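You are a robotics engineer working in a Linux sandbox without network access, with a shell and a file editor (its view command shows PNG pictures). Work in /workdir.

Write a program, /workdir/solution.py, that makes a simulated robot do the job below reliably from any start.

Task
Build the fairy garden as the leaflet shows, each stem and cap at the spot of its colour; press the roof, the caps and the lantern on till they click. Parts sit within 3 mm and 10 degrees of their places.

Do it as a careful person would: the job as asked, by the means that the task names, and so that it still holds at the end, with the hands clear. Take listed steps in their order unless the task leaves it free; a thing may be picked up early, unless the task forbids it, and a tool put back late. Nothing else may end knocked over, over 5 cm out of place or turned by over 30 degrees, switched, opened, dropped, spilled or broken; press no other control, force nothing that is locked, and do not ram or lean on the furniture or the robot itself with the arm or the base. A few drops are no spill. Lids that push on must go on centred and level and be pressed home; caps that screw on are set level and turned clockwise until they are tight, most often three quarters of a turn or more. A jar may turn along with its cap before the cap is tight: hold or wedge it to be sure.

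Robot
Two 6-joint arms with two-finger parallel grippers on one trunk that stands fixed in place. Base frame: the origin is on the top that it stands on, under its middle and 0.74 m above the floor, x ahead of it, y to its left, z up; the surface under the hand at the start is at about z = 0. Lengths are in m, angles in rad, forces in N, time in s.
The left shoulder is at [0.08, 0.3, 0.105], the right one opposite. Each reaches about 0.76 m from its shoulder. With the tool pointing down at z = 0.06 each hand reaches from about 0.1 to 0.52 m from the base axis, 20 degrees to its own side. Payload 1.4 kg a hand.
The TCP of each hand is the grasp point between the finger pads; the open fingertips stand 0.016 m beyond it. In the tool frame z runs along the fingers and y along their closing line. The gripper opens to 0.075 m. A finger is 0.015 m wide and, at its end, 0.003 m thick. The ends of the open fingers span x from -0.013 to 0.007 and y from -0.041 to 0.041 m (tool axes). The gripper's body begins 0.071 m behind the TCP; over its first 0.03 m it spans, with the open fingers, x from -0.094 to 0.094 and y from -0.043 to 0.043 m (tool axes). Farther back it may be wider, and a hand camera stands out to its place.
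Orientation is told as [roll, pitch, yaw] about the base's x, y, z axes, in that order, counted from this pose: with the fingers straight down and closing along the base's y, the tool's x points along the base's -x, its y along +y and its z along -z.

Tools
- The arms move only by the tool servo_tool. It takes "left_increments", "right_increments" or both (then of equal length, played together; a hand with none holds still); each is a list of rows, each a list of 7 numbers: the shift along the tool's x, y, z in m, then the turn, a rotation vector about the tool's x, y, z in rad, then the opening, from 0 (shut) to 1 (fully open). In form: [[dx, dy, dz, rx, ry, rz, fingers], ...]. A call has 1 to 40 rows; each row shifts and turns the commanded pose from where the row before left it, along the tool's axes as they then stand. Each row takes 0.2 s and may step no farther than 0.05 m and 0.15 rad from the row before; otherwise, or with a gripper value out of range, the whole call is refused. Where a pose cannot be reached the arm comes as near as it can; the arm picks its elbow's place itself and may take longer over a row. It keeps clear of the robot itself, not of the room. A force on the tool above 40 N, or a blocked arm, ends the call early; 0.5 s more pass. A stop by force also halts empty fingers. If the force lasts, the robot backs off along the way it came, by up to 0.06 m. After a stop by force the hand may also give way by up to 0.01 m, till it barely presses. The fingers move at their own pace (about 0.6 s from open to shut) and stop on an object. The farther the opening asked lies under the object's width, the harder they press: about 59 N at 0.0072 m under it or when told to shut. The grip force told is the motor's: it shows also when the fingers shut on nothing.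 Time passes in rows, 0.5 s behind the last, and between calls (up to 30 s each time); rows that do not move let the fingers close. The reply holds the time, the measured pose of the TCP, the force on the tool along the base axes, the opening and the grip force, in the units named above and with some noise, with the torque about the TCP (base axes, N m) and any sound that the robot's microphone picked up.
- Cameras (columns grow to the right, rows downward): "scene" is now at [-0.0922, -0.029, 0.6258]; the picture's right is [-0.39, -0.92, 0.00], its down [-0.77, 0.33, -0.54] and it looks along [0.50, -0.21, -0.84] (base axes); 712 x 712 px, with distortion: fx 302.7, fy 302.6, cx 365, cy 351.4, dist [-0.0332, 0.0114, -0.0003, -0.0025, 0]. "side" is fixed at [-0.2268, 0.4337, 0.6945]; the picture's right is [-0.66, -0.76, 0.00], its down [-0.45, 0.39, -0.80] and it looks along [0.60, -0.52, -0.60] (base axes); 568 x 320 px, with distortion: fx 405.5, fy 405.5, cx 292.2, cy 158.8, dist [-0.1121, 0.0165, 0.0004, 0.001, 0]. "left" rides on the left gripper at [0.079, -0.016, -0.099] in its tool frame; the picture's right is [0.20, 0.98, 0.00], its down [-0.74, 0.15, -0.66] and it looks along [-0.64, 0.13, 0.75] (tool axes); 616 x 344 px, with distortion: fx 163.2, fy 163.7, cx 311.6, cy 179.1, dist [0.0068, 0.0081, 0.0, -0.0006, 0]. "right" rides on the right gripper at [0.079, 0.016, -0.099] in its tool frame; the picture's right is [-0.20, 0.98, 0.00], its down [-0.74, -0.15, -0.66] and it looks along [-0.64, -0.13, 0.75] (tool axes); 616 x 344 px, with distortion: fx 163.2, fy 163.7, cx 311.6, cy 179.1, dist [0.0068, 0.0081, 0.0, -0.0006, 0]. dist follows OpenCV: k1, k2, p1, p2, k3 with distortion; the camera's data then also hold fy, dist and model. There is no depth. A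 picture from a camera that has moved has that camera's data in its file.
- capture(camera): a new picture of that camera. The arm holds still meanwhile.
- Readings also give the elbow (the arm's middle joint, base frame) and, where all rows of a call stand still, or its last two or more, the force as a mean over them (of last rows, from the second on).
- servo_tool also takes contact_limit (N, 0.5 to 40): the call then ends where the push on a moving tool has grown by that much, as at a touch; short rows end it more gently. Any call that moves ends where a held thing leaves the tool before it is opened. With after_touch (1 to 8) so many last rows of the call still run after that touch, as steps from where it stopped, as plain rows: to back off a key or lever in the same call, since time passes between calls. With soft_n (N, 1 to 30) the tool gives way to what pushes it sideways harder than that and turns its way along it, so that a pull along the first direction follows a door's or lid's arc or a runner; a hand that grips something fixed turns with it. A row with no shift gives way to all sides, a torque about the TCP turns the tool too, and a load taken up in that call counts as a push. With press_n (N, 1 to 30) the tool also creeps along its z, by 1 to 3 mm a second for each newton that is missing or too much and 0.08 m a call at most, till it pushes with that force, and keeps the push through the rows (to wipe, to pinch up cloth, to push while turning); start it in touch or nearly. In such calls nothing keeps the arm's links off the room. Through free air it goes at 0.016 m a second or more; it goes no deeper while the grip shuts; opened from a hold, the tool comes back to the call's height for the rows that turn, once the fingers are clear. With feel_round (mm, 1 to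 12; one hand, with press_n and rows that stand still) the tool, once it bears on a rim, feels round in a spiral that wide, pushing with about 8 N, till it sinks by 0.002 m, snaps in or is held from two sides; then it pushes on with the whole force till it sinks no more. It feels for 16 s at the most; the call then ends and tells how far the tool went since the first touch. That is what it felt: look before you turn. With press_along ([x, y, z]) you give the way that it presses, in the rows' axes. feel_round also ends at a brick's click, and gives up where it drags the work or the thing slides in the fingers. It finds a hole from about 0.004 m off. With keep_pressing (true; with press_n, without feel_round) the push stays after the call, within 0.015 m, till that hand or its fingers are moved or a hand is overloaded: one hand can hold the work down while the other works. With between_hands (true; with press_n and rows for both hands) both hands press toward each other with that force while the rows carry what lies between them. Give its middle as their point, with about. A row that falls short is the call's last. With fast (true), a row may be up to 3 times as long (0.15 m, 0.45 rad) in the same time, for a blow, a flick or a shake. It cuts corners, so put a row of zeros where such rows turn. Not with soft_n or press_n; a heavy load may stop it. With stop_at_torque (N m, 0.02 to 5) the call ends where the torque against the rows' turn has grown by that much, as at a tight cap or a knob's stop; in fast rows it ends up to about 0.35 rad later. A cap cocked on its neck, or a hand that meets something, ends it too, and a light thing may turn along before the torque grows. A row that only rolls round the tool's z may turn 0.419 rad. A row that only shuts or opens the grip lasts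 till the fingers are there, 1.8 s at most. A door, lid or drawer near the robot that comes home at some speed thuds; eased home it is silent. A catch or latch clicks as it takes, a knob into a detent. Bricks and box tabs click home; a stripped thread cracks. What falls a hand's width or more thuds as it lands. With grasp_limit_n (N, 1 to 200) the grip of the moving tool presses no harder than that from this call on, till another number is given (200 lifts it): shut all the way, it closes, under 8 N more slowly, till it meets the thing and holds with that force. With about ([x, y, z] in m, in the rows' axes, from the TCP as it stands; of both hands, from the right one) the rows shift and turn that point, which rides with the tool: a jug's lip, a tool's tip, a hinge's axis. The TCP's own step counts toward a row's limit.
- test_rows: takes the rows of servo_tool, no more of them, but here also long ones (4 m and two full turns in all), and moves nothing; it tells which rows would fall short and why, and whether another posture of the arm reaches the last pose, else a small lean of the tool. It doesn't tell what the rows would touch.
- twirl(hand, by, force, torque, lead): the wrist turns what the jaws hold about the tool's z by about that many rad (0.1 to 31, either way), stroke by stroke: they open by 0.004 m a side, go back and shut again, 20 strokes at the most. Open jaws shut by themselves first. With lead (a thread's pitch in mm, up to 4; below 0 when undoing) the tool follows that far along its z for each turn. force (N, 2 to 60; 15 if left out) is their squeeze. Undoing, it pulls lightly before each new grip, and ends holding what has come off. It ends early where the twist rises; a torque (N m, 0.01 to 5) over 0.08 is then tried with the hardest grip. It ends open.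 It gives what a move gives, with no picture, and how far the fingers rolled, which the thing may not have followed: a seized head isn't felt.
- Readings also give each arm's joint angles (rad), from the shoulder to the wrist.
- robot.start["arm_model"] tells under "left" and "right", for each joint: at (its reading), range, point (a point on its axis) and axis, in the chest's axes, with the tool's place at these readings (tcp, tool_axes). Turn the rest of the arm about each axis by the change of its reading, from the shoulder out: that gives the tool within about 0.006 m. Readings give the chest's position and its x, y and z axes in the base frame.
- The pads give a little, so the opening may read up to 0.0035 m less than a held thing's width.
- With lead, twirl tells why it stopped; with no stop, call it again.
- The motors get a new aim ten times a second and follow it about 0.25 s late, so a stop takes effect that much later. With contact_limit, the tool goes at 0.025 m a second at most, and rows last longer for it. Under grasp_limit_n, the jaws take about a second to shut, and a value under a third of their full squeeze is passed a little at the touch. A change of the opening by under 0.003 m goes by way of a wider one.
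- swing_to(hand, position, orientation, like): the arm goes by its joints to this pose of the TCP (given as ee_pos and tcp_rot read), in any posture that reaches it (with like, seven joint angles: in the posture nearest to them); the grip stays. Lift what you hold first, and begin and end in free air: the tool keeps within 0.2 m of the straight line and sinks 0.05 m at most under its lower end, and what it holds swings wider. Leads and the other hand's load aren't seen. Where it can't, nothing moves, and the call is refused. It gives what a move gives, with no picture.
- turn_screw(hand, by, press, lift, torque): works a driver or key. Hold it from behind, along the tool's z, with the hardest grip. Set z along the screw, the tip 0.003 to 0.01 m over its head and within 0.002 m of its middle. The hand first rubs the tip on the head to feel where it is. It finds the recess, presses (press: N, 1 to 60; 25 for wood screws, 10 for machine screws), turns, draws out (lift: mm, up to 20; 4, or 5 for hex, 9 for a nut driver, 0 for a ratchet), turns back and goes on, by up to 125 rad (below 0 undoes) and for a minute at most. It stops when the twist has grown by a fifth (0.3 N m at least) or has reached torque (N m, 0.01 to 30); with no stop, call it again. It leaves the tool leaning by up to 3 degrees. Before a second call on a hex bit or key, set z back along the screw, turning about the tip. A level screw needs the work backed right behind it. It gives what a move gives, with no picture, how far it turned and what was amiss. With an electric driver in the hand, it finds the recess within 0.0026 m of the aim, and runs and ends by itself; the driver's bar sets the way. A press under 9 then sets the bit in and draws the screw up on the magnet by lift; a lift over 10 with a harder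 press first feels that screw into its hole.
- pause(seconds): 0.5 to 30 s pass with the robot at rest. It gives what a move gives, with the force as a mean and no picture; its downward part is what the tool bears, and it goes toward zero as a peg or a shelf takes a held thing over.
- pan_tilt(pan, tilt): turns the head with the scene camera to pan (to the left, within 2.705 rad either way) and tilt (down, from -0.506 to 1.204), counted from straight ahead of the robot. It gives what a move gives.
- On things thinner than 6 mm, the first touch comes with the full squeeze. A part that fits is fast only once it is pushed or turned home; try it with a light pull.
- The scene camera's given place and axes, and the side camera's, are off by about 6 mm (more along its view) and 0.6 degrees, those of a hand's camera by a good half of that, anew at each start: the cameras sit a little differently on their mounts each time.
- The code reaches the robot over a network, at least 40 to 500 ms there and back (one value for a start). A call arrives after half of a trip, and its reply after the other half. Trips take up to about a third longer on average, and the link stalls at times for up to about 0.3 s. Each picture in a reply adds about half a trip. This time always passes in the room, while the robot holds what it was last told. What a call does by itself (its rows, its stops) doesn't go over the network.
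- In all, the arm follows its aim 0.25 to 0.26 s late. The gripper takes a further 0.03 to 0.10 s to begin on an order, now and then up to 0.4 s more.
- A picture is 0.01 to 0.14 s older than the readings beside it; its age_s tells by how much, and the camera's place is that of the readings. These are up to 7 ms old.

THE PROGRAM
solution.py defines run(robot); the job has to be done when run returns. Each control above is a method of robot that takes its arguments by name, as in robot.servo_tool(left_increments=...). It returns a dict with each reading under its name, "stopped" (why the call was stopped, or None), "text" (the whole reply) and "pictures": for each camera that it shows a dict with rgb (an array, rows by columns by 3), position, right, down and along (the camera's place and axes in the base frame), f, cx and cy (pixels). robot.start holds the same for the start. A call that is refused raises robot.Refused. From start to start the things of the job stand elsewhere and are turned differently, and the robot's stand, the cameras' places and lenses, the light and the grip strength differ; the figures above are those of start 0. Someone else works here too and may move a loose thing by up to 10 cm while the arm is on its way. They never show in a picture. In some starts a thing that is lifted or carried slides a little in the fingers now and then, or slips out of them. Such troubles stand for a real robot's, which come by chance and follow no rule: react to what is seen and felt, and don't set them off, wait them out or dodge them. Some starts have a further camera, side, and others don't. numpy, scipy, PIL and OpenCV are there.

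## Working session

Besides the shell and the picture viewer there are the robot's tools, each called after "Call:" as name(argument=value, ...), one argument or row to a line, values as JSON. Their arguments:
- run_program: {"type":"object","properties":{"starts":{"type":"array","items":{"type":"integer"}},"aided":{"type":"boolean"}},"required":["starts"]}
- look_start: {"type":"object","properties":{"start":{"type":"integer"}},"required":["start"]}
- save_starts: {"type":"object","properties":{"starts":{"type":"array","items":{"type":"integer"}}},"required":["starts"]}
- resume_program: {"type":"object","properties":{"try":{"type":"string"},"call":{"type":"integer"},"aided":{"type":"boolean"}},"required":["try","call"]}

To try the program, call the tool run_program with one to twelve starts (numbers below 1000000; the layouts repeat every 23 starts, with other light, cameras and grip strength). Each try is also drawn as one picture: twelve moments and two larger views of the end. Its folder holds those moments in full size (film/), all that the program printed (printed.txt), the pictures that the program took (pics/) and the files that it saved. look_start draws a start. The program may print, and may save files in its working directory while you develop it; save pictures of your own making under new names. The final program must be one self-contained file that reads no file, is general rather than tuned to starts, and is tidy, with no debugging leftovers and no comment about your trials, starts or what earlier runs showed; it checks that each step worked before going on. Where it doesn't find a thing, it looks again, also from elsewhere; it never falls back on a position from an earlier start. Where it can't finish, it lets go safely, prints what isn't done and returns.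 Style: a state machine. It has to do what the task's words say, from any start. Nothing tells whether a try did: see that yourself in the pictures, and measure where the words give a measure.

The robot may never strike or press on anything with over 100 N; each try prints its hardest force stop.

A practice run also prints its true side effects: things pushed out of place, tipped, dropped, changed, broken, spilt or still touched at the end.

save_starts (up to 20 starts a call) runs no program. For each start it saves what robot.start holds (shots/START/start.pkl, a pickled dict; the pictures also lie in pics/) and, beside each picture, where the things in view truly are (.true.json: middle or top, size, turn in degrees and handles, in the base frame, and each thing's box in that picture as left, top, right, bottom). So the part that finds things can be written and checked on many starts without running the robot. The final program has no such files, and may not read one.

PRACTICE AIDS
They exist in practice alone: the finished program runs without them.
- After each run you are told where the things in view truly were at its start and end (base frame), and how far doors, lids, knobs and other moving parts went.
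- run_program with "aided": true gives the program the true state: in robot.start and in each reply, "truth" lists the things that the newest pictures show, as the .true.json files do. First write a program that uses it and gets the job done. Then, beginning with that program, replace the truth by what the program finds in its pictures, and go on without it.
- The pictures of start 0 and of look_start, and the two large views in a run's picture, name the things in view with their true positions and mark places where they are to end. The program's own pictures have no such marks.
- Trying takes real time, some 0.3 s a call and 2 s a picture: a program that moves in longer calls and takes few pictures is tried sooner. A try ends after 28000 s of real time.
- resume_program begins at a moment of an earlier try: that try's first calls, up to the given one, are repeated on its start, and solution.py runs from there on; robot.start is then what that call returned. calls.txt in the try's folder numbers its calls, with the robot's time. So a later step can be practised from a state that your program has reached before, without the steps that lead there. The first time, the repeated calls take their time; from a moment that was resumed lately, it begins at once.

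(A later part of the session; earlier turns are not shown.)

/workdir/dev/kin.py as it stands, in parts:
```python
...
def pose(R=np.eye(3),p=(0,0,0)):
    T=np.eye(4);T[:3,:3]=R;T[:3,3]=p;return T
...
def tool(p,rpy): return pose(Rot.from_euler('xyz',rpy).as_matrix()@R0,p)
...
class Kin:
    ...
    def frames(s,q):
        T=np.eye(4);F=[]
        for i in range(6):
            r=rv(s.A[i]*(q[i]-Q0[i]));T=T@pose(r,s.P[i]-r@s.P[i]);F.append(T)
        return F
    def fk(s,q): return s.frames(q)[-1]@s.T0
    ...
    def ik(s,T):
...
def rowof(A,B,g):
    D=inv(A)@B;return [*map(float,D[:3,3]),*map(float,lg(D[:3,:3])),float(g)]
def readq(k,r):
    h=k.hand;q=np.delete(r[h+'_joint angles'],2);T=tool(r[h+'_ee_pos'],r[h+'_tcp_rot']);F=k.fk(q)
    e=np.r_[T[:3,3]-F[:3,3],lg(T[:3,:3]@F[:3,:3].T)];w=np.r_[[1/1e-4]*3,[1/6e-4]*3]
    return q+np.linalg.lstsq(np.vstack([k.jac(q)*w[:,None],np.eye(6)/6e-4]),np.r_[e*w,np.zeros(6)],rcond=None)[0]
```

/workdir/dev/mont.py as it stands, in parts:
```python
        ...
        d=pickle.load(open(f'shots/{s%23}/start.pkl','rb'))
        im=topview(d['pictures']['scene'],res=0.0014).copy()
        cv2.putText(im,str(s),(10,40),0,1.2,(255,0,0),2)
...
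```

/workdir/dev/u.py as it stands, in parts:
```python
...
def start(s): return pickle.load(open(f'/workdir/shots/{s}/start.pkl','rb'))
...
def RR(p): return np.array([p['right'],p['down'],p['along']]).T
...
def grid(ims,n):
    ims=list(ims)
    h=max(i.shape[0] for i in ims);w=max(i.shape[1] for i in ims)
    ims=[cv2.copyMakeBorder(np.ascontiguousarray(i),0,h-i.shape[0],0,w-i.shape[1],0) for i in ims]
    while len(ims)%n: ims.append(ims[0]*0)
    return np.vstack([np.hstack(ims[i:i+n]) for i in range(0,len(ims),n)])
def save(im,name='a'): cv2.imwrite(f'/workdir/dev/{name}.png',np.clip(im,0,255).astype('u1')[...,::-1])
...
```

```bash
cd /workdir && cat > dev/ba.py <<'E'
from u import *; from kin import *
from scipy.optimize import least_squares
ZB=0.02
def proj(p,T,X):
    c=(X-T[:3,3])@T[:3,:3];z=np.maximum(c[...,2],1e-3);x=c[...,0]/z;y=c[...,1]/z
    k1,k2,p1,p2,k3=p['dist'];r2=np.minimum(x*x+y*y,9);s=1+k1*r2+k2*r2*r2
    return np.stack([(x*s+2*p1*x*y+p2*(r2+2*x*x))*p['f']+p['cx'],(y*s+p1*(r2+2*y*y)+2*p2*x*y)*p['fy']+p['cy']],-1)
RES=0.0004;W,H=800,550
gx,gy=np.meshgrid((np.arange(W)-W/2)*RES,-(np.arange(H)-H/2)*RES)
G=np.stack([gx,gy,gx*0+ZB],-1)
def px2X(uv): uv=np.asarray(uv,float);return np.stack([(uv[...,0]-W/2)*RES,-(uv[...,1]-H/2)*RES,uv[...,0]*0+ZB],-1)
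def rect(p,T,im=None):
    uv=proj(p,T,G).astype('f4');return cv2.remap(p['rgb'] if im is None else im,uv[...,0],uv[...,1],cv2.INTER_CUBIC),uv
def gmask(ps):
    a=np.percentile([p['rgb'].max(2) for p in ps],85,axis=0)
    return (~cv2.dilate((a<95).astype('u1'),np.ones((9,9))).astype(bool)).astype('f4')
def weight(p,T,m):
    v,uv=rect(p,T,m);J=np.abs(np.gradient(uv[...,0],axis=1)*np.gradient(uv[...,1],axis=0)-np.gradient(uv[...,0],axis=0)*np.gradient(uv[...,1],axis=1))
    return cv2.erode((v>.99).astype('f4'),np.ones((5,5)))*J
if __name__=='__main__':
    log=pickle.load(open('/workdir/runs/007_start0/log.pkl','rb'));ps=[l[3] for l in log]
    B=pose(rv([0,0,np.radians(-78)]),[.327,-.189,0]);m=gmask(ps)
    Ts=[inv(B)@pose(Rot.from_matrix(RR(p)).as_matrix(),p['position']) for p in ps]
    ims=[rect(p,T)[0] for p,T in zip(ps,Ts)]
    sc=[((weight(p,T,m)>.03)&(im[...,1].astype(int)>im[...,0]*1.2)).sum() for p,T,im in zip(ps,Ts,ims)]
    o=np.argsort(sc)[::-1][:4];print(o)
    save(grid([ims[i] for i in o],2))
E
cd dev && python3 ba.py
```

```text
[22 42  7 21]
```

View /workdir/dev/a.png

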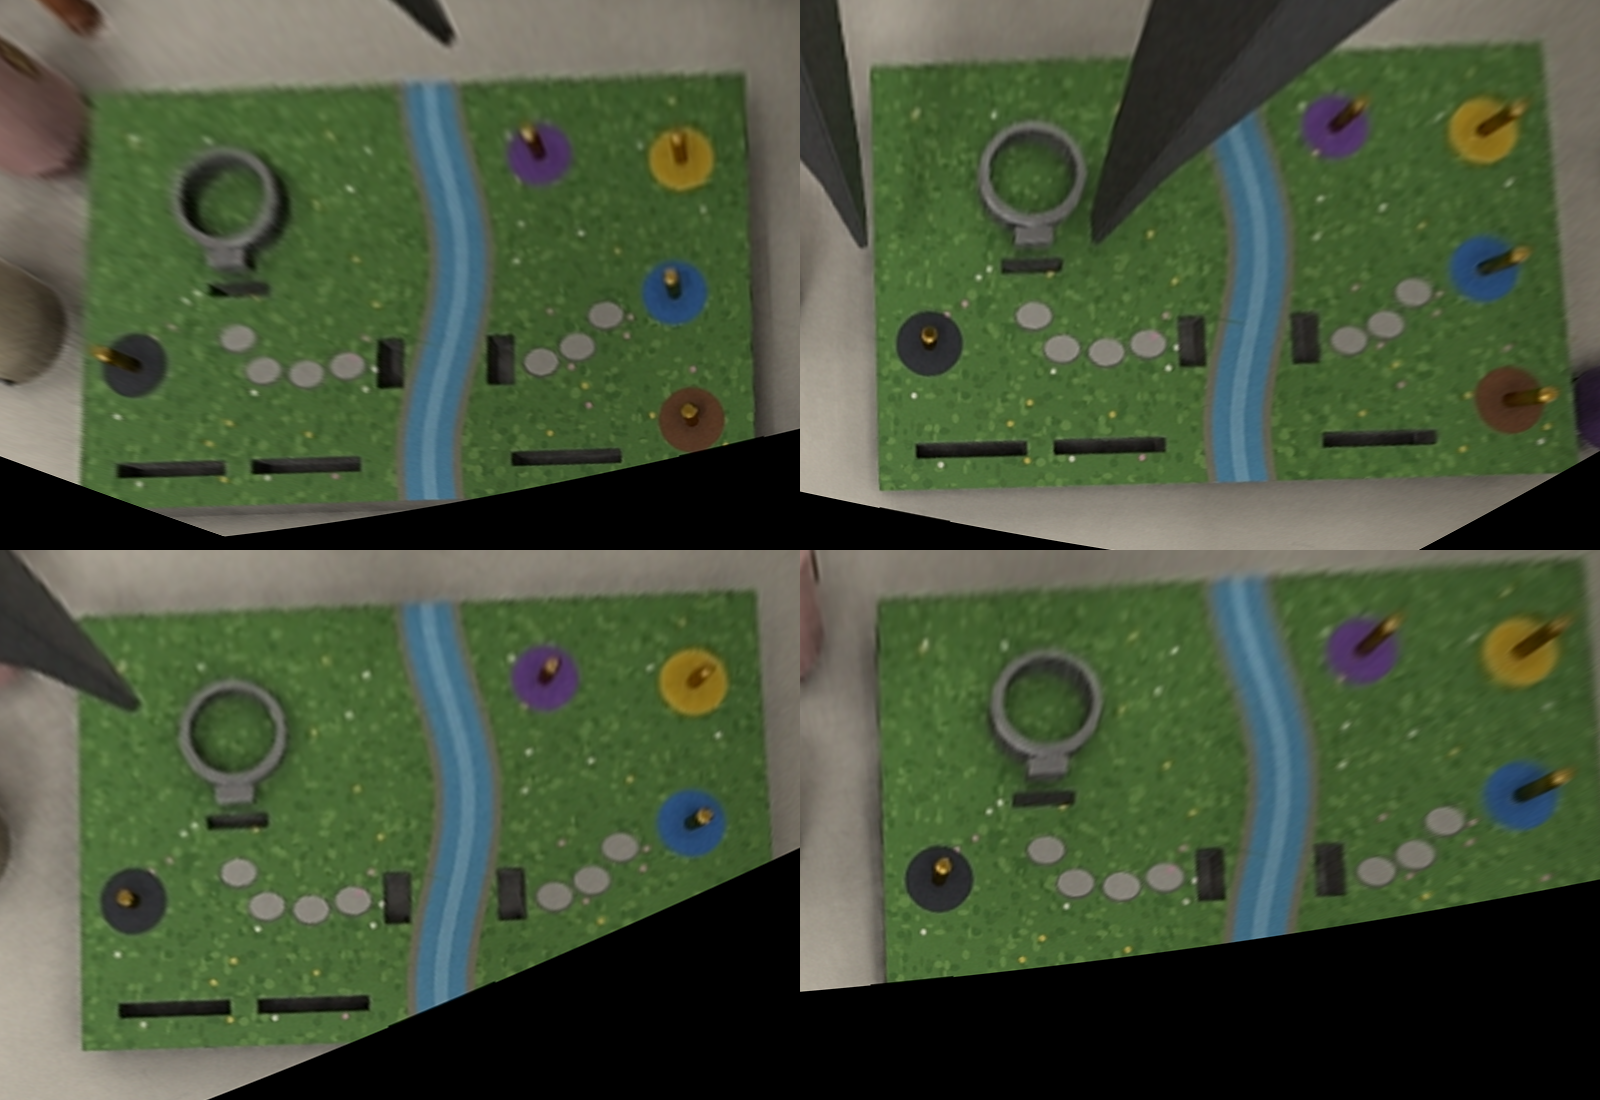

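```bash
cd /workdir/dev && cat > ba2.py <<'E'
from ba import *
import sys
def pnp(p,T,X,uv,fs=0.5):
    f=lambda x:(proj(p,T@pose(rv(x[3:]),x[:3]),X)-uv).ravel()
    r=least_squares(f,np.zeros(6),loss='cauchy',f_scale=fs,x_scale=[.001]*3+[.01]*3);x=r.x
    return T@pose(rv(x[3:]),x[:3]),np.hypot(*r.fun.reshape(-1,2).T)
def feat(im):
    a=np.log(im.astype('f4')+15);return cv2.GaussianBlur(a,(0,0),1.)-cv2.GaussianBlur(a,(0,0),8)
def match(p,T,m,ref,pts,hs,sr,thr=.6):
    im,uv=rect(p,T);w=weight(p,T,m);F=feat(im);out=[]
    for j,(u,v) in enumerate(pts):
        if min(u,v)-hs-sr<0 or u+hs+sr>=W or v+hs+sr>=H: continue
        if w[v-hs:v+hs+1,u-hs:u+hs+1].min()<.05: continue
        c=cv2.matchTemplate(ref[v-hs-sr:v+hs+sr+1,u-hs-sr:u+hs+sr+1],F[v-hs:v+hs+1,u-hs:u+hs+1],cv2.TM_CCOEFF_NORMED)
        y,x=np.unravel_index(c.argmax(),c.shape)
        if c[y,x]<thr or not(0<x<2*sr and 0<y<2*sr):continue
        dx=x-sr+.5*(c[y,x-1]-c[y,x+1])/(c[y,x-1]+c[y,x+1]-2*c[y,x]);dy=y-sr+.5*(c[y-1,x]-c[y+1,x])/(c[y-1,x]+c[y+1,x]-2*c[y,x])
        out.append((j,*proj(p,T,px2X([u-dx,v-dy]))))
    return np.array(out).reshape(-1,3)
def mosaic(ps,Ts,m):
    ims=[];ws=[]
    for p,T in zip(ps,Ts):
        ims.append(rect(p,T)[0]);ws.append(weight(p,T,m)**1.5)
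    ims=np.array(ims,'f4');ws=np.array(ws,'f4')[...,None]+1e-9
    M=(ims*ws).sum(0)/ws.sum(0)
    for i in range(3):
        w=ws/(1+((ims-M)**2).sum(-1,keepdims=True)/400);M=(ims*w).sum(0)/w.sum(0)
    return M
coarse=[(u,v) for u in range(90,720,30) for v in range(90,470,30)]
fine=[(u,v) for u in range(66,740,20) for v in range(66,490,20)]
def align(ps,Ts,m,ref,first):
    obs=[]
    for i,p in enumerate(ps):
        for pts,hs,sr in ([(coarse,28,55),(coarse,28,15)] if first else [])+[(fine,12,5)]:
            o=match(p,Ts[i],m,ref,pts,hs,sr,.6 if hs>20 else .75)
            if len(o)<6: e=np.ones(len(o))*9;break
            Ts[i],e=pnp(p,Ts[i],px2X(np.array(pts)[o[:,0].astype(int)]),o[:,1:],1 if hs>20 else .2)
        obs.append(o[e<.6])
    return obs
if __name__=='__main__':
    log=pickle.load(open('/workdir/runs/007_start0/log.pkl','rb'));ps=[l[3] for l in log]
    B=pose(rv([0,0,np.radians(-78)]),[.327,-.189,0]);m=gmask(ps)
    Ts=[inv(B)@pose(Rot.from_matrix(RR(p)).as_matrix(),p['position']) for p in ps]
    uv=proj(ps[42],Ts[42],px2X([(70,65),(742,41),(779,473),(80,490)]))
    Ts[42],e=pnp(ps[42],Ts[42],px2X([(50,50),(750,50),(750,500),(50,500)]),uv,5);print(e)
    M=rect(ps[42],Ts[42])[0]
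    import scipy.sparse as sp
    for it in range(4):
        obs=align(ps,Ts,m,feat(M),it<2)
        good=[i for i,o in enumerate(obs) if len(o)>40]
        X=px2X(fine)
        if it>0:
            # joint Gauss-Newton over poses and planar points
            for k in range(4):
                rows=[];cols=[];vals=[];res=[];n=0
                for a,i in enumerate(good):
                    j=obs[i][:,0].astype(int);f=lambda x,d=0:proj(ps[i],Ts[i]@pose(rv(x[3:]),x[:3]),X[j]+d).ravel()
                    r=f(np.zeros(6))-obs[i][:,1:].ravel();w=1/np.sqrt(1+(r/.15)**2);idx=n+np.arange(len(r));n+=len(r);res.append(r*w);f0=f(np.zeros(6))
                    for c in range(6): rows.append(idx);cols.append(idx*0+6*a+c);vals.append((f(np.eye(6)[c]*1e-6)-f0)/1e-6*w)
                    for c in range(2): rows.append(idx);cols.append(6*len(good)+np.repeat(j,2)*2+c);vals.append((f(np.zeros(6),np.eye(3)[c]*1e-6)-f0)/1e-6*w)
                J=sp.csr_matrix((np.concatenate(vals),(np.concatenate(rows),np.concatenate(cols))),shape=(n,6*len(good)+2*len(X)));res=np.concatenate(res)
                d=-np.linalg.solve((J.T@J).toarray()+np.eye(J.shape[1])*10,J.T@res)
                for a,i in enumerate(good): Ts[i]=Ts[i]@pose(rv(d[6*a+3:6*a+6]),d[6*a:6*a+3])
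                X[:,:2]+=d[6*len(good):].reshape(-1,2)
            print('rms',res.std())
        M=mosaic([ps[i] for i in good],[Ts[i] for i in good],m)
        print(it,len(good),[len(o) for o in obs])
    pickle.dump((Ts,good,obs,X,M),open('ba0.pkl','wb'))
    save(cv2.resize(M*1.4,None,fx=2,fy=2,interpolation=cv2.INTER_CUBIC))
E
time python3 ba2.py
```

```text
[0.3421 0.0646 0.0952 0.1679]
0 45 [292, 293, 394, 298, 230, 258, 307, 421, 228, 336, 378, 440, 317, 307, 241, 407, 262, 273, 197, 324, 326, 353, 362, 230, 320, 247, 225, 191, 278, 260, 402, 310, 324, 140, 338, 289, 404, 310, 134, 418, 371, 181, 593, 388, 178]
rms 0.0673005363843256
1 45 [426, 344, 518, 386, 383, 385, 408, 544, 360, 395, 449, 431, 419, 346, 305, 477, 336, 385, 325, 431, 404, 369, 420, 325, 441, 322, 317, 260, 339, 303, 525, 462, 444, 204, 379, 401, 472, 445, 288, 478, 487, 329, 517, 469, 311]
rms 0.06535637896657111
2 45 [432, 349, 523, 391, 382, 378, 410, 545, 364, 394, 451, 432, 422, 345, 303, 483, 339, 381, 324, 432, 411, 378, 425, 324, 443, 322, 317, 258, 342, 303, 520, 466, 443, 204, 378, 407, 475, 447, 290, 476, 492, 335, 522, 484, 314]
rms 0.06527943636972916
3 45 [433, 346, 525, 391, 383, 380, 408, 543, 361, 396, 452, 430, 421, 344, 302, 481, 341, 382, 324, 427, 411, 378, 425, 323, 444, 323, 313, 257, 336, 300, 520, 466, 442, 205, 381, 410, 474, 449, 290, 476, 495, 336, 518, 485, 316]
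real	2m21.201s
user	2m15.191s
sys	0m7.626s
```

View /workdir/dev/a.png

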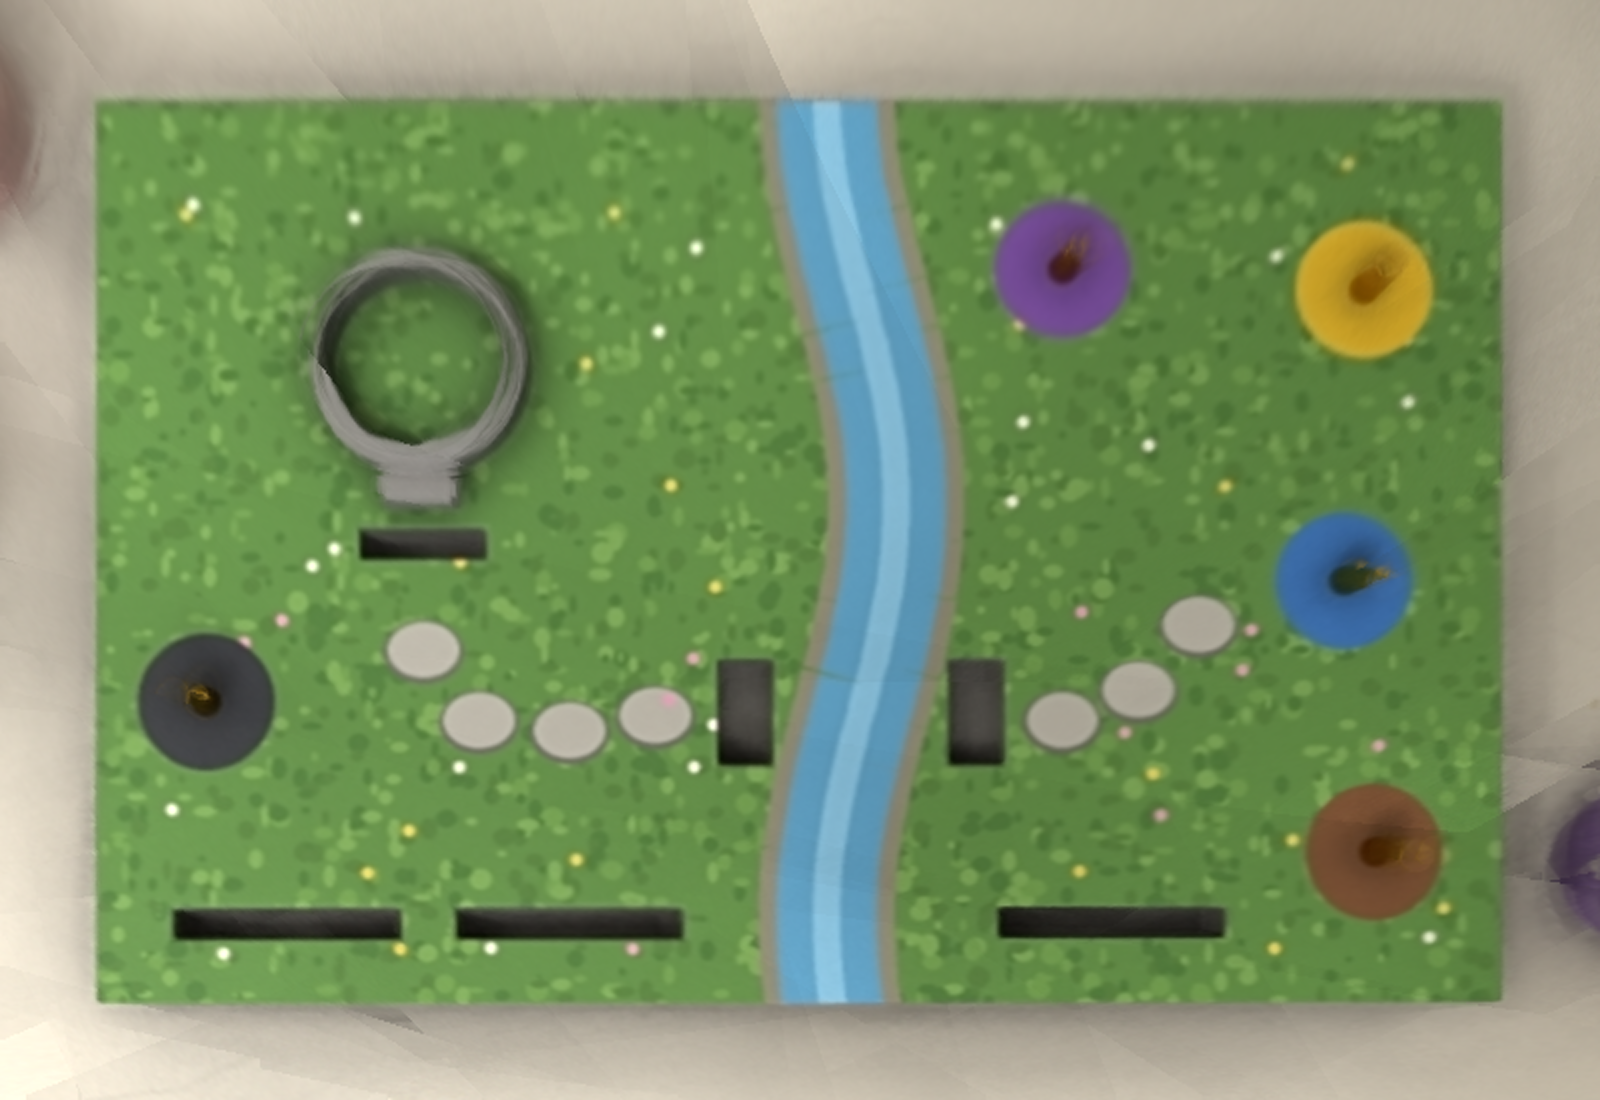

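```bash
cd /workdir/dev && cat > ba3.py <<'E'
from ba2 import *
Ts0,good,obs,X,M=pickle.load(open('ba0.pkl','rb'))
log=pickle.load(open('/workdir/runs/007_start3/log.pkl','rb'));ps=[l[3] for l in log]
B=pose(rv([0,0,np.radians(-83)]),[.307,-.083,0]);m=gmask(ps)
Ts=[inv(B)@pose(Rot.from_matrix(RR(p)).as_matrix(),p['position']) for p in ps]
obs=align(ps,Ts,m,feat(M),True);obs=align(ps,Ts,m,feat(M),False)
print([len(o) for o in obs])
pickle.dump((Ts,[i for i,o in enumerate(obs) if len(o)>40],obs,X,M),open('ba3.pkl','wb'))
E
python3 ba3.py
cat > kfit.py <<'E'
from ba import *
k=Kin('right')
COM=[(1,[.08,0,.237],1.24),(2,[.2,0,.42],.85),(3,[.38,0,.47],.46),(4,[.40,0,.43],.35),(5,[.48,0,.425],.75)]
def grav(q):
    F=k.frames(q);t=np.zeros(6)
    for j,c,m in COM:
        c=F[j][:3,:3]@(np.array(c)+[0,-.3,0])+F[j][:3,3]
        for i in range(j+1):
            a=F[i][:3,:3]@k.A[i];o=F[i][:3,:3]@k.P[i]+F[i][:3,3];t[i]+=a@np.cross(c-o,[0,0,-9.81*m])
    return t
def load(s):
    log=pickle.load(open(f'/workdir/runs/007_start{s}/log.pkl','rb'));Ts,good=pickle.load(open(f'ba{s}.pkl','rb'))[:2]
    log=[log[i] for i in good];Ts=[Ts[i] for i in good]
    q=np.array([readq(k,l[2]) for l in log]);qc=np.array([l[1] for l in log])
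    Xs=np.array([inv(k.fk(a))@pose(Rot.from_matrix(RR(l[3])).as_matrix(),l[3]['position']) for a,l in zip(q,log)])
    X0=pose(Rot.from_matrix(Xs[:,:3,:3]).mean().as_matrix(),Xs[:,:3,3].mean(0));print('X',X0[:3,3],lg(X0[:3,:3]),Xs[:,:3,3].std(0))
    q2=np.array([k.ik(pose(Rot.from_matrix(RR(l[3])).as_matrix(),l[3]['position'])@inv(X0)) for l in log]);print('dq',(q2-q).std(0))
    return q2,qc,Ts,X0
if __name__=='__main__':
  for s,B0 in((0,(.327,-.189,-78)),(3,(.307,-.083,-83))):
    q,qc,Ts,X0=load(s);g=np.array([grav(a) for a in q]);print('g',g.mean(0),g.std(0))
    for use in ('o','oc','ocb','ocbf'):
        def f(x,full=0):
            B=pose(rv([0,0,np.radians(B0[2])+x[3]]),[B0[0]+x[0],B0[1]+x[1],x[2]]);X=X0@pose(rv(x[7:10]),x[4:7]);E=[]
            for i in range(len(q)):
                a=q[i]+x[10:16]+('c' in use)*x[16:22]*g[i]+('b' in use)*x[22:28]*np.tanh(g[i]/.05)+('f' in use)*x[28:34]*np.sign(qc[i]-q[i])
                T=Ts[i].copy();T[:3,3]*=1+x[34];A=B@T@inv(X);Fk=k.fk(a)
                E.append(k.ik(A)-a if full else np.r_[A[:3,3]-Fk[:3,3],lg(A[:3,:3]@Fk[:3,:3].T)*.2])
            return np.array(E) if full else np.r_[np.ravel(E),x*.01]
        r=least_squares(f,np.zeros(35));x=r.x*1000
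        with np.printoptions(precision=2):
            print(use,'res',r.fun[:-35].reshape(-1,6).std(0)*[1e3,1e3,1e3,5e3,5e3,5e3],'joint',f(r.x,1).std(0)*1e3)
            print('  B',x[:4],'X',x[4:10],'off',x[10:16],'scale',x[34:]);print('  c',x[16:22],'b',x[22:28],'f',x[28:34])
E
python3 kfit.py
```

```text
[396, 273, 487, 378, 306, 379, 421, 319, 380, 435, 419, 421, 279, 488, 301, 379, 297, 403, 423, 345, 435, 283, 398, 314, 245, 349, 311, 435, 442, 159, 383, 427, 458, 267, 283, 402, 452, 399, 262, 461, 467, 306, 487, 437]
X [ 0.0788  0.0164 -0.1   ] [-0.5141 -0.6317  1.6888] [0.0002 0.0002 0.0001]
dq [0.0007 0.0008 0.001  0.0008 0.0009 0.0008]
g [ 0.      6.9138  5.284   0.3761  0.0014 -0.0003] [0.     1.6352 0.2669 0.263  0.1056 0.0044]
o res [0.42 0.65 0.35 4.4  1.99 2.49] joint [2.5  2.55 2.4  2.87 4.1  2.11]
  B [10.43  1.77  4.4  -1.4 ] X [  4.63   3.06 -10.02   5.3  -19.96  19.96] off [  2.07  -0.74  -8.71 -34.98  -0.47   3.68] scale [-4.08]
  c [0. 0. 0. 0. 0. 0.] b [0. 0. 0. 0. 0. 0.] f [0. 0. 0. 0. 0. 0.]
oc res [0.43 0.65 0.31 4.34 1.7  2.38] joint [2.62 2.47 2.42 2.62 4.12 1.83]
  B [ 9.92  1.71  3.32 -1.54] X [  4.19   2.17  -9.     4.88 -17.92  17.11] off [  2.2   -8.22 -11.78 -36.52  -0.83   7.42] scale [-5.06]
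  c [  0.     0.69   1.15   3.64   7.65 -36.67] b [0. 0. 0. 0. 0. 0.] f [0. 0. 0. 0. 0. 0.]
ocb res [0.39 0.64 0.32 4.28 1.7  2.3 ] joint [2.59 2.41 2.37 2.53 4.12 1.83]
  B [10.    1.67  3.48 -1.53] X [  4.22   2.27  -9.02   4.85 -18.52  17.42] off [  2.19  -3.97  -6.97 -38.74  -1.01   6.77] scale [-5.03]
  c [-0.    0.66  1.49  2.22  8.11 -0.36] b [ 0.   -3.97 -6.97  3.07 -0.07 -6.77] f [0. 0. 0. 0. 0. 0.]
ocbf res [0.28 0.38 0.28 4.11 1.27 1.52] joint [2.23 2.04 2.18 2.32 4.11 1.33]
  B [ 9.96  1.72  3.38 -1.21] X [  3.32   2.14  -8.95   5.2  -14.05  12.78] off [  1.87  -5.    -9.03 -37.76  -0.55  13.18] scale [-4.89]
  c [-0.    0.96  2.18  1.04 -2.18 -0.2 ] b [ 0.   -5.   -9.03  2.72  0.54 -3.53] f [-1.8  -1.01 -0.59 -0.84 -1.02 -1.43]
X [ 0.0789  0.0165 -0.1   ] [-0.5149 -0.6328  1.6896] [0.0002 0.0002 0.0001]
dq [0.0006 0.0009 0.0013 0.0006 0.0004 0.0006]
g [ 0.      7.4634  5.3136  0.4097 -0.0073 -0.0008] [0.     1.7397 0.253  0.2515 0.1128 0.0044]
o res [0.58 0.8  0.54 3.79 2.71 3.04] joint [2.74 3.24 2.99 3.4  2.97 2.61]
  B [ 3.67 -2.11  4.93 -1.88] X [  3.46   2.33  -1.6   -0.48 -16.85  16.14] off [  3.17   4.83  -6.67  -1.49  28.02 -18.56] scale [-5.56]
  c [0. 0. 0. 0. 0. 0.] b [0. 0. 0. 0. 0. 0.] f [0. 0. 0. 0. 0. 0.]
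oc res [0.62 0.75 0.46 3.22 1.86 2.74] joint [2.57 2.5  2.56 2.65 2.54 1.6 ]
  B [ 2.91 -2.48  2.72 -2.05] X [  2.87   0.39   0.41  -2.23 -14.42  11.65] off [  3.28  -7.37 -16.17  -4.01  26.51 -13.33] scale [-6.43]
  c [  0.     1.02   2.62   7.18  18.69 -10.49] b [0. 0. 0. 0. 0. 0.] f [0. 0. 0. 0. 0. 0.]
ocb res [0.63 0.74 0.46 3.06 1.85 2.7 ] joint [2.55 2.46 2.51 2.48 2.41 1.62]
  B [ 2.96 -2.49  2.81 -2.07] X [  2.8    0.45   0.42  -2.17 -14.56  11.26] off [  3.29  -3.63  -8.83  -9.71  26.32 -13.13] scale [-6.58]
  c [-0.    1.01  2.88  6.02  8.48 -0.13] b [-0.   -3.63 -8.83  6.18  1.52 -2.21] f [0. 0. 0. 0. 0. 0.]
ocbf res [0.37 0.41 0.44 2.84 1.22 1.83] joint [1.74 2.1  2.55 2.43 2.32 1.36]
  B [ 3.07 -2.48  3.34 -1.54] X [ 1.6   0.63  0.2  -1.81 -7.5   3.98] off [  2.81  -4.08 -10.56  -6.32  26.64  -3.84] scale [-5.31]
  c [-0.    1.22  3.02  4.21 -1.66 -0.05] b [ -0.    -4.08 -10.56   5.79   2.12  -0.75] f [-2.06 -0.98 -0.32 -0.97 -1.04 -1.21]
```

```bash
cd /workdir/dev && cat > kfit2.py <<'E'
from kfit import *
def fkg(q,geo):
    T=np.tile(np.eye(4),(len(q),1,1))
    for i in range(6):
        a=k.A[i]+np.cross(geo[i,3:],k.A[i]);a/=np.linalg.norm(a);p=k.P[i]+geo[i,:3]
        r=Rot.from_rotvec(np.outer(q[:,i]-Q0[i],a)).as_matrix();D=np.tile(np.eye(4),(len(q),1,1));D[:,:3,:3]=r;D[:,:3,3]=p-r@p;T=T@D
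    return T@k.T0
for s,B0 in((0,(.327,-.189,-78)),(3,(.307,-.083,-83))):
    q,qc,Ts,X0=load(s);g=np.array([grav(a) for a in q]);Ts=np.array(Ts);Ts[:,:3,3]=(Ts[:,:3,3]-[0,0,.02])/1.0036+[0,0,.02]
    blocks=dict(B=4,X=6,o=6,c=6,f=6,t=2,g=6,h=6,l=18,a=18,k=6)
    for use in ('BXocf','BXocft','BXocfg','BXocftg','BXocftgh','BXocftl','BXocfta','BXocftgla','BXocftghk'):
        N=sum(blocks[b] for b in use)
        def un(x):
            d={b:np.zeros(n) for b,n in blocks.items()};i=0
            for b in use: d[b]=x[i:i+blocks[b]];i+=blocks[b]
            return d
        def f(x):
            d=un(x);B=pose(rv([*d['t'],0])@rv([0,0,np.radians(B0[2])+d['B'][3]]),d['B'][:3]+[B0[0],B0[1],0]);X=X0@pose(rv(d['X'][3:]),d['X'][:3])
            a=q+d['o']+d['c']*(g-g.mean(0))+d['f']*np.sign(qc-q)+d['g']*(q-q.mean(0))+d['h']*(q-q.mean(0))**2+d['k']*(qc-q)*10
            A=B@Ts@inv(X);F=fkg(a,np.hstack([d['l'].reshape(6,3),d['a'].reshape(6,3)]))
            return np.r_[np.hstack([A[:,:3,3]-F[:,:3,3],lg(A[:,:3,:3]@F[:,:3,:3].transpose(0,2,1))*.2]).ravel(),x*.01]
        r=least_squares(f,np.zeros(N))
        with np.printoptions(precision=2):
            print(use,'res',r.fun[:-N].reshape(-1,6).std(0)*[1e3,1e3,1e3,5e3,5e3,5e3])
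            if use in('BXocftghk',):
                for b in use: print('   ',b,un(r.x)[b]*1000)
E
python3 kfit2.py
```

```text
X [ 0.0788  0.0164 -0.1   ] [-0.5141 -0.6317  1.6888] [0.0002 0.0002 0.0001]
dq [0.0007 0.0008 0.001  0.0008 0.0009 0.0008]
BXocf res [0.33 0.38 0.28 4.16 1.29 1.54]
BXocft res [0.3  0.37 0.23 1.36 1.34 1.33]
BXocfg res [0.3  0.38 0.28 4.01 1.26 1.57]
BXocftg res [0.29 0.36 0.2  1.27 1.19 1.36]
BXocftgh res [0.28 0.36 0.2  1.26 1.17 1.33]
BXocftl res [0.26 0.35 0.17 1.25 1.13 1.32]
BXocfta res [0.28 0.35 0.19 1.18 1.11 1.31]
BXocftgla res [0.26 0.33 0.15 1.09 1.03 1.29]
BXocftghk res [0.24 0.26 0.2  0.97 1.04 0.88]
    B [ 7.39  1.7  -1.64 -0.98]
    X [  2.74   1.37  -8.42   5.76 -11.1   10.84]
    o [  1.35  11.39  -8.44 -30.17  -3.17  16.86]
    c [ 0.    0.99 -1.39  5.9  33.74 -0.81]
    f [-0.63 -0.2   0.22 -1.61  0.42  0.51]
    t [-1.87 18.05]
    g [ 2.26 -1.09  1.53 -1.25 17.4  -0.26]
    h [ -1.62   0.86   3.02 -13.6   -0.4    0.01]
    k [-41.6   -2.58  -3.94   6.83 -19.07 -12.69]
X [ 0.0789  0.0165 -0.1   ] [-0.5149 -0.6328  1.6896] [0.0002 0.0002 0.0001]
dq [0.0006 0.0009 0.0013 0.0006 0.0004 0.0006]
BXocf res [0.37 0.43 0.44 3.01 1.21 1.88]
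BXocft res [0.27 0.38 0.25 1.25 1.26 1.24]
BXocfg res [0.32 0.44 0.45 2.73 1.28 1.75]
BXocftg res [0.25 0.35 0.22 1.13 1.17 1.24]
BXocftgh res [0.24 0.33 0.22 1.07 1.11 1.2 ]
BXocftl res [0.24 0.34 0.21 1.14 1.14 1.21]
BXocfta res [0.25 0.35 0.24 1.17 1.12 1.12]
BXocftgla res [0.24 0.33 0.2  1.02 1.08 1.07]
BXocftghk res [0.18 0.26 0.16 0.99 1.09 0.93]
    B [ 0.08 -2.3  -0.58 -1.46]
    X [ 0.87  0.2   0.58 -1.61 -3.09  0.6 ]
    o [ 2.05  8.92 -2.37  3.67 19.75  2.43]
    c [-0.    2.82 -4.29 10.65 21.02  0.22]
    f [-0.94  0.31 -0.99 -2.55 -0.59 -0.64]
    t [-0.42 15.  ]
    g [  3.51 -11.98   2.23  -1.44   7.6   -0.6 ]
    h [  1.25   2.58   2.06 -18.41   5.21  -0.15]
    k [-32.65  -7.69   2.94  11.86 -14.52  -2.23]
```

```bash
cd /workdir/dev
cat > kfit3.py <<'E'
from kfit import *
def fkg(q):
    T=np.tile(np.eye(4),(len(q),1,1))
    for i in range(6):
        a=k.A[i];p=k.P[i]
        r=Rot.from_rotvec(np.outer(q[:,i]-Q0[i],a)).as_matrix();D=np.tile(np.eye(4),(len(q),1,1));D[:,:3,:3]=r;D[:,:3,3]=p-r@p;T=T@D
    return T@k.T0
blocks=dict(B=4,X=6,o=6,c=6,f=6,t=2,m=2,b=6,k=6)
def model(d,q,qc):
    g=np.array([grav(a) for a in q]);Mo=np.c_[-np.sin(q[:,0]),np.cos(q[:,0])]*(g[:,1:2]+.7)
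    a=q+d['o']+d['c']*g+d['f']*np.sign(qc-q)+d['b']*np.tanh(g/.1)+d['k']*(qc-q)*10
    r=Rot.from_rotvec(np.c_[d['t']+d['m']*Mo,0*q[:,0]]).as_matrix();D=np.tile(np.eye(4),(len(q),1,1));D[:,:3,:3]=r;p=k.P[0]*[1,1,0];D[:,:3,3]=p-r@p
    return D@fkg(a)
if __name__=='__main__':
  for s,B0 in((0,(.327,-.189,-78)),(3,(.307,-.083,-83))):
    q,qc,Ts,X0=load(s);Ts=np.array(Ts);Ts[:,:3,3]=(Ts[:,:3,3]-[0,0,.02])/1.0036+[0,0,.02]
    gc={tuple(a):grav(a) for a in q};grav=lambda a:gc[tuple(a)]
    for use in ('BXoct','BXocm','BXocmt','BXocmb','BXocmf','BXocmk','BXocmbk'):
        N=sum(blocks[b] for b in use)
        def un(x):
            d={b:np.zeros(n) for b,n in blocks.items()};i=0
            for b in use: d[b]=x[i:i+blocks[b]];i+=blocks[b]
            return d
        def f(x):
            d=un(x);B=pose(rv([0,0,np.radians(B0[2])+d['B'][3]]),d['B'][:3]+[B0[0],B0[1],0]);X=X0@pose(rv(d['X'][3:]),d['X'][:3])
            A=B@Ts@inv(X);F=model(d,q,qc)
            return np.r_[np.hstack([A[:,:3,3]-F[:,:3,3],lg(A[:,:3,:3]@F[:,:3,:3].transpose(0,2,1))*.2]).ravel(),x*.02]
        r=least_squares(f,np.zeros(N))
        with np.printoptions(precision=2):
            print(use,'res',r.fun[:-N].reshape(-1,6).std(0)*[1e3,1e3,1e3,5e3,5e3,5e3])
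            if use in('BXocm','BXocmbk'):
                print('   ',*[f'{b}{un(r.x)[b]*1000}' for b in use])
            if use=='BXocm': pickle.dump((un(r.x),X0),open(f'cal{s}.pkl','wb'))
    from kfit import grav
E
python3 kfit3.py
```

```text
X [ 0.0788  0.0164 -0.1   ] [-0.5141 -0.6317  1.6888] [0.0002 0.0002 0.0001]
dq [0.0007 0.0008 0.001  0.0008 0.0009 0.0008]
BXoct res [0.4  0.64 0.25 2.13 1.6  2.29]
BXocm res [0.42 0.64 0.35 2.52 1.4  2.31]
    B[ 10.63  -1.82   3.31 -15.77] X[  3.01   2.13  -9.08   4.84 -12.11  11.64] o[-12.08  -8.48  12.85 -36.75  -3.03  15.92] c[ -0.     0.27  -3.21   7.45  10.9  -10.04] m[ 1.33 -0.13]
BXocmt res [0.4  0.63 0.25 2.12 1.56 2.28]
BXocmb res [0.37 0.65 0.34 2.49 1.35 2.21]
BXocmf res [0.31 0.36 0.36 2.25 1.19 1.38]
BXocmk res [0.29 0.31 0.37 2.13 1.15 1.05]
BXocmbk res [0.23 0.31 0.36 2.12 1.1  1.03]
    B[ 10.79  -2.48   3.48 -17.51] X[  2.71   2.08  -9.05   5.19 -10.91  10.51] o[-14.99  -4.71   4.43 -38.1   -2.89  17.23] c[ 0.    0.41 -2.6   4.78 -5.24 -0.31] m[ 1.31 -0.17] b[-0.   -4.71  4.43  3.22  0.71 -3.12] k[-51.    -2.96  -1.83  -4.74 -12.55 -10.02]
X [ 0.0789  0.0165 -0.1   ] [-0.5149 -0.6328  1.6896] [0.0002 0.0002 0.0001]
dq [0.0006 0.0009 0.0013 0.0006 0.0004 0.0006]
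BXoct res [0.57 0.76 0.3  2.   1.88 2.71]
BXocm res [0.59 0.75 0.33 2.39 1.72 2.74]
    B[ 3.65 -2.9   2.6  -7.44] X[ 1.17  0.8  -0.08 -1.42 -5.48  2.39] o[-1.91 -4.3  12.2  -5.39 23.83  0.41] c[-0.   -0.15 -2.49  9.73 15.61 -6.24] m[1.29 0.2 ]
BXocmt res [0.56 0.74 0.3  2.   1.85 2.71]
BXocmb res [0.59 0.73 0.32 2.3  1.69 2.67]
BXocmf res [0.31 0.4  0.31 1.89 1.24 1.52]
BXocmk res [0.31 0.38 0.25 1.9  1.34 1.21]
BXocmbk res [0.29 0.35 0.24 1.85 1.23 1.17]
    B[ 3.6  -3.62  3.23 -8.35] X[ 0.78  0.89 -0.09 -1.35 -3.28  0.21] o[-4.2  -3.62  5.39 -7.41 23.45  2.53] c[ 0.    0.35 -2.36  7.03 -9.57 -0.1 ] m[ 1.13 -0.04] b[-0.   -3.62  5.39  5.26  2.31 -1.04] k[-52.86  -6.38  -2.77  -5.39 -13.96  -8.12]
```

```bash
cd /workdir/dev && cat > bgeo.py <<'E'
from ba import *
from scipy import ndimage as ni
M=pickle.load(open('ba0.pkl','rb'))[4]
g=M[...,1]-(M[...,0]+M[...,2])/2; gy_=M[...,1]-M[...,0]
def edge(P,N,ch=g,r=2.):
    t=np.linspace(-r,r,41);Q=P[:,None]+N[:,None]*t[:,None]
    v=ni.map_coordinates(ch,[H/2-Q[...,1]/.4,W/2+Q[...,0]/.4],order=3);d=ni.gaussian_filter1d(v,4,order=1,axis=1,mode='nearest')
    return P+N*t[d.argmax(1)][:,None]
# outer
s=np.linspace(-1,1,60);E=[]
for n,h in(((1,0),140),((-1,0),140),((0,1),90),((0,-1),90)):
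    n=np.array(n,float);tt=n[::-1];P=n*h+np.outer(s*(230-h-4),tt);P=P[(P[:,0]<-12)|(P[:,0]>24)];E.append((edge(P,-np.tile(n,(len(P),1))),n,h))
def tf(x,P): return (P-x[:2])@rv([0,0,x[2]])[:2,:2]/(1+x[3])
r=least_squares(lambda x:np.concatenate([tf(x,P)@n-h-x[4] for P,n,h in E]),np.zeros(5),loss='cauchy',f_scale=.2);X=r.x;print('frame',X,r.fun.std())
a=np.linspace(0,2*np.pi,60,endpoint=False);C=np.c_[np.cos(a),np.sin(a)]
for c in[(-118,-30),(52,56),(112,52),(108,-6),(114,-60)]:
    P=tf(X,edge(np.array(c)*1.0036+C*13.6,C,gy_ if c[0]==112 else g));print('spot',least_squares(lambda x:np.hypot(*(P-x[:2]).T)-x[2],[*c,13],loss='cauchy',f_scale=.2).x)
for c in[(423,651),(479,721),(570,731),(655,716),(1062,720),(1138,690),(1199,625)]:
    c=np.array([c[0]-800,550-c[1]])/5;P=tf(X,edge(c+C*[7.8,6.3],C));print('stone',least_squares(lambda x:(np.hypot(*((P-x[:2])/x[2:]).T)-1)*7,[*c,7.8,6.3],loss='cauchy',f_scale=.2).x)
for c,h in[((-75,1.2),(12.6,3)),((-102,-74.4),(22.6,3)),((-46,-74.4),(22.6,3)),((62,-74.4),(22.6,3)),((-11,-32),(5.6,10.6)),((35,-32),(5.6,10.6))]:
    o=[]
    for ax in(0,1):
        v=[]
        for sg in(-1,1):
            n=np.eye(2)[ax]*sg;P=np.array(c)*1.0036+n*h[ax]+np.outer(s*(h[1-ax]-1),np.eye(2)[1-ax]);v.append(np.median(tf(X,edge(P,np.tile(n,(60,1))))[:,ax]))
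        o+=[np.mean(v),v[1]-v[0]]
    print('slot',np.array(o))
y=np.linspace(-86,86,60);xc=12+7*np.cos((y-10)/28)
ch=M[...,1]-.45*M[...,0]-.55*M[...,2]
L=tf(X,edge(np.c_[xc-13,y],np.tile([-1.,0],(60,1)),ch));R_=tf(X,edge(np.c_[xc+13,y],np.tile([1.,0],(60,1)),ch))
r=least_squares(lambda x:np.r_[L[:,0]-(x[0]+x[1]*np.cos((L[:,1]-x[2])/x[3])-x[4]),R_[:,0]-(x[0]+x[1]*np.cos((R_[:,1]-x[2])/x[3])+x[4])],[12,7,10,28,13],loss='cauchy',f_scale=.2);print('stream',r.x,r.fun.std())
pickle.dump(X,open('frame.pkl','wb'))
for s in range(23):
    o=[]
    for h in('left','right'):
        im=start(s)['pictures'][h]['rgb'].astype('f4').mean(2);G1=lambda sg:np.sort(ni.gaussian_gradient_magnitude(im,sg).ravel())[-800:].mean()
        o+=[G1(.7)/G1(2.5),np.percentile(im,90)]
    print(s,np.round(o,2),end=';')
E
python3 bgeo.py
```

```text
frame [-0.3915 -0.2761  0.0007  0.0067 -0.4358] 0.13752361337988991
spot [-117.7415  -29.6379   13.5507]
spot [52.3635 56.2003 13.5486]
spot [112.2795  52.1253  13.6177]
spot [108.2278  -5.7266  13.5581]
spot [114.2034 -59.5741  13.5271]
stone [-74.5668 -19.7627   7.8478   6.2644]
stone [-63.5855 -33.7153   7.8332   6.2734]
stone [-45.5838 -35.7438   7.7948   6.2621]
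stone [-28.5322 -32.7508   7.803    6.2495]
stone [ 52.2013 -33.7379   7.7681   6.3021]
stone [ 67.4857 -27.7051   7.8151   6.1822]
stone [ 79.3226 -14.7792   7.8059   6.2504]
slot [-74.5787  25.2315   1.7687   6.061 ]
slot [-101.6948   45.1969  -73.7324    6.177 ]
slot [-45.4947  45.0487 -73.7129   6.2552]
slot [ 62.198   45.1976 -73.5403   6.1598]
slot [-10.6943  11.1202 -31.818   21.0614]
slot [ 35.3074  11.2225 -31.7001  21.1601]
stream [12.3651  6.9595 10.0682 26.5608 13.6389] 0.1313401787550444
0 [  2.71 164.     3.09 156.67];1 [  2.78 160.33   2.06 132.67];2 [  2.4  164.     2.85 154.  ];3 [  3.2  163.     2.82 158.  ];4 [  2.57 159.33   2.14 156.67];5 [  2.91 151.33   2.9  132.67];6 [  2.88 158.33   2.81 155.67];7 [  3.15 152.67   2.56 141.  ];8 [  2.76 162.     2.71 172.  ];9 [  2.83 159.33   2.25 141.33];10 [  2.47 161.33   2.33 141.  ];11 [  2.69 164.     2.54 168.67];12 [  3.11 139.     2.57 119.  ];13 [  3.32 182.     2.21 151.67];14 [  2.86 168.33   2.9  139.33];15 [  2.29 161.67   2.51 140.67];16 [  2.75 188.33   2.53 137.33];17 [  3.12 163.33   2.58 139.33];18 [  2.44 135.33   2.25 145.67];19 [  3.04 165.67   3.4  158.67];20 [  3.04 174.     2.54 156.  ];21 [  2.91 141.67   2.63 154.  ];22 [  3.19 173.33   2.48 147.67];
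```

```bash
cd /workdir
cat > solution.py <<'E'
import sys; sys.path.insert(0,'/workdir/dev')
import pickle,time
from kin import *
def run(robot):
    t0=time.time()
    log=[]
    k=Kin('right')
    rng=np.random.default_rng(0)
    band=np.array([9,20,17,14,18,18])*.001;bias=np.array([0,-4,-1,0,0,0])*.001
    for P,h in (([0.35,-0.2,0.12],1),([0.35,-0.2,0.12],2),([0.35,-0.2,0.12],3)):
        T=tool(P,[0,-.2,0]);q0=k.ik(T)
        robot.swing_to(hand='right',position=P,orientation=[0,-.2,0]);r=robot.pause(seconds=1)
        for i in range(40):
            q=readq(k,r);sg=np.sign(q0-q+rng.normal(size=6)*.02);A=sg*(band+rng.uniform(-.006,.016,6))+bias
            rows=[]
            for qq in [q+A]*h+[q+bias+sg*.003]:
                B=k.fk(qq);rows.append(rowof(T,B,1));T=B
            r=robot.servo_tool(right_increments=rows);log.append((h,A,readq(k,r)-q))
    pickle.dump(log,open('log.pkl','wb'))
    print(t0%1000,time.time()%1000)
E
```

```text
(no output)
```

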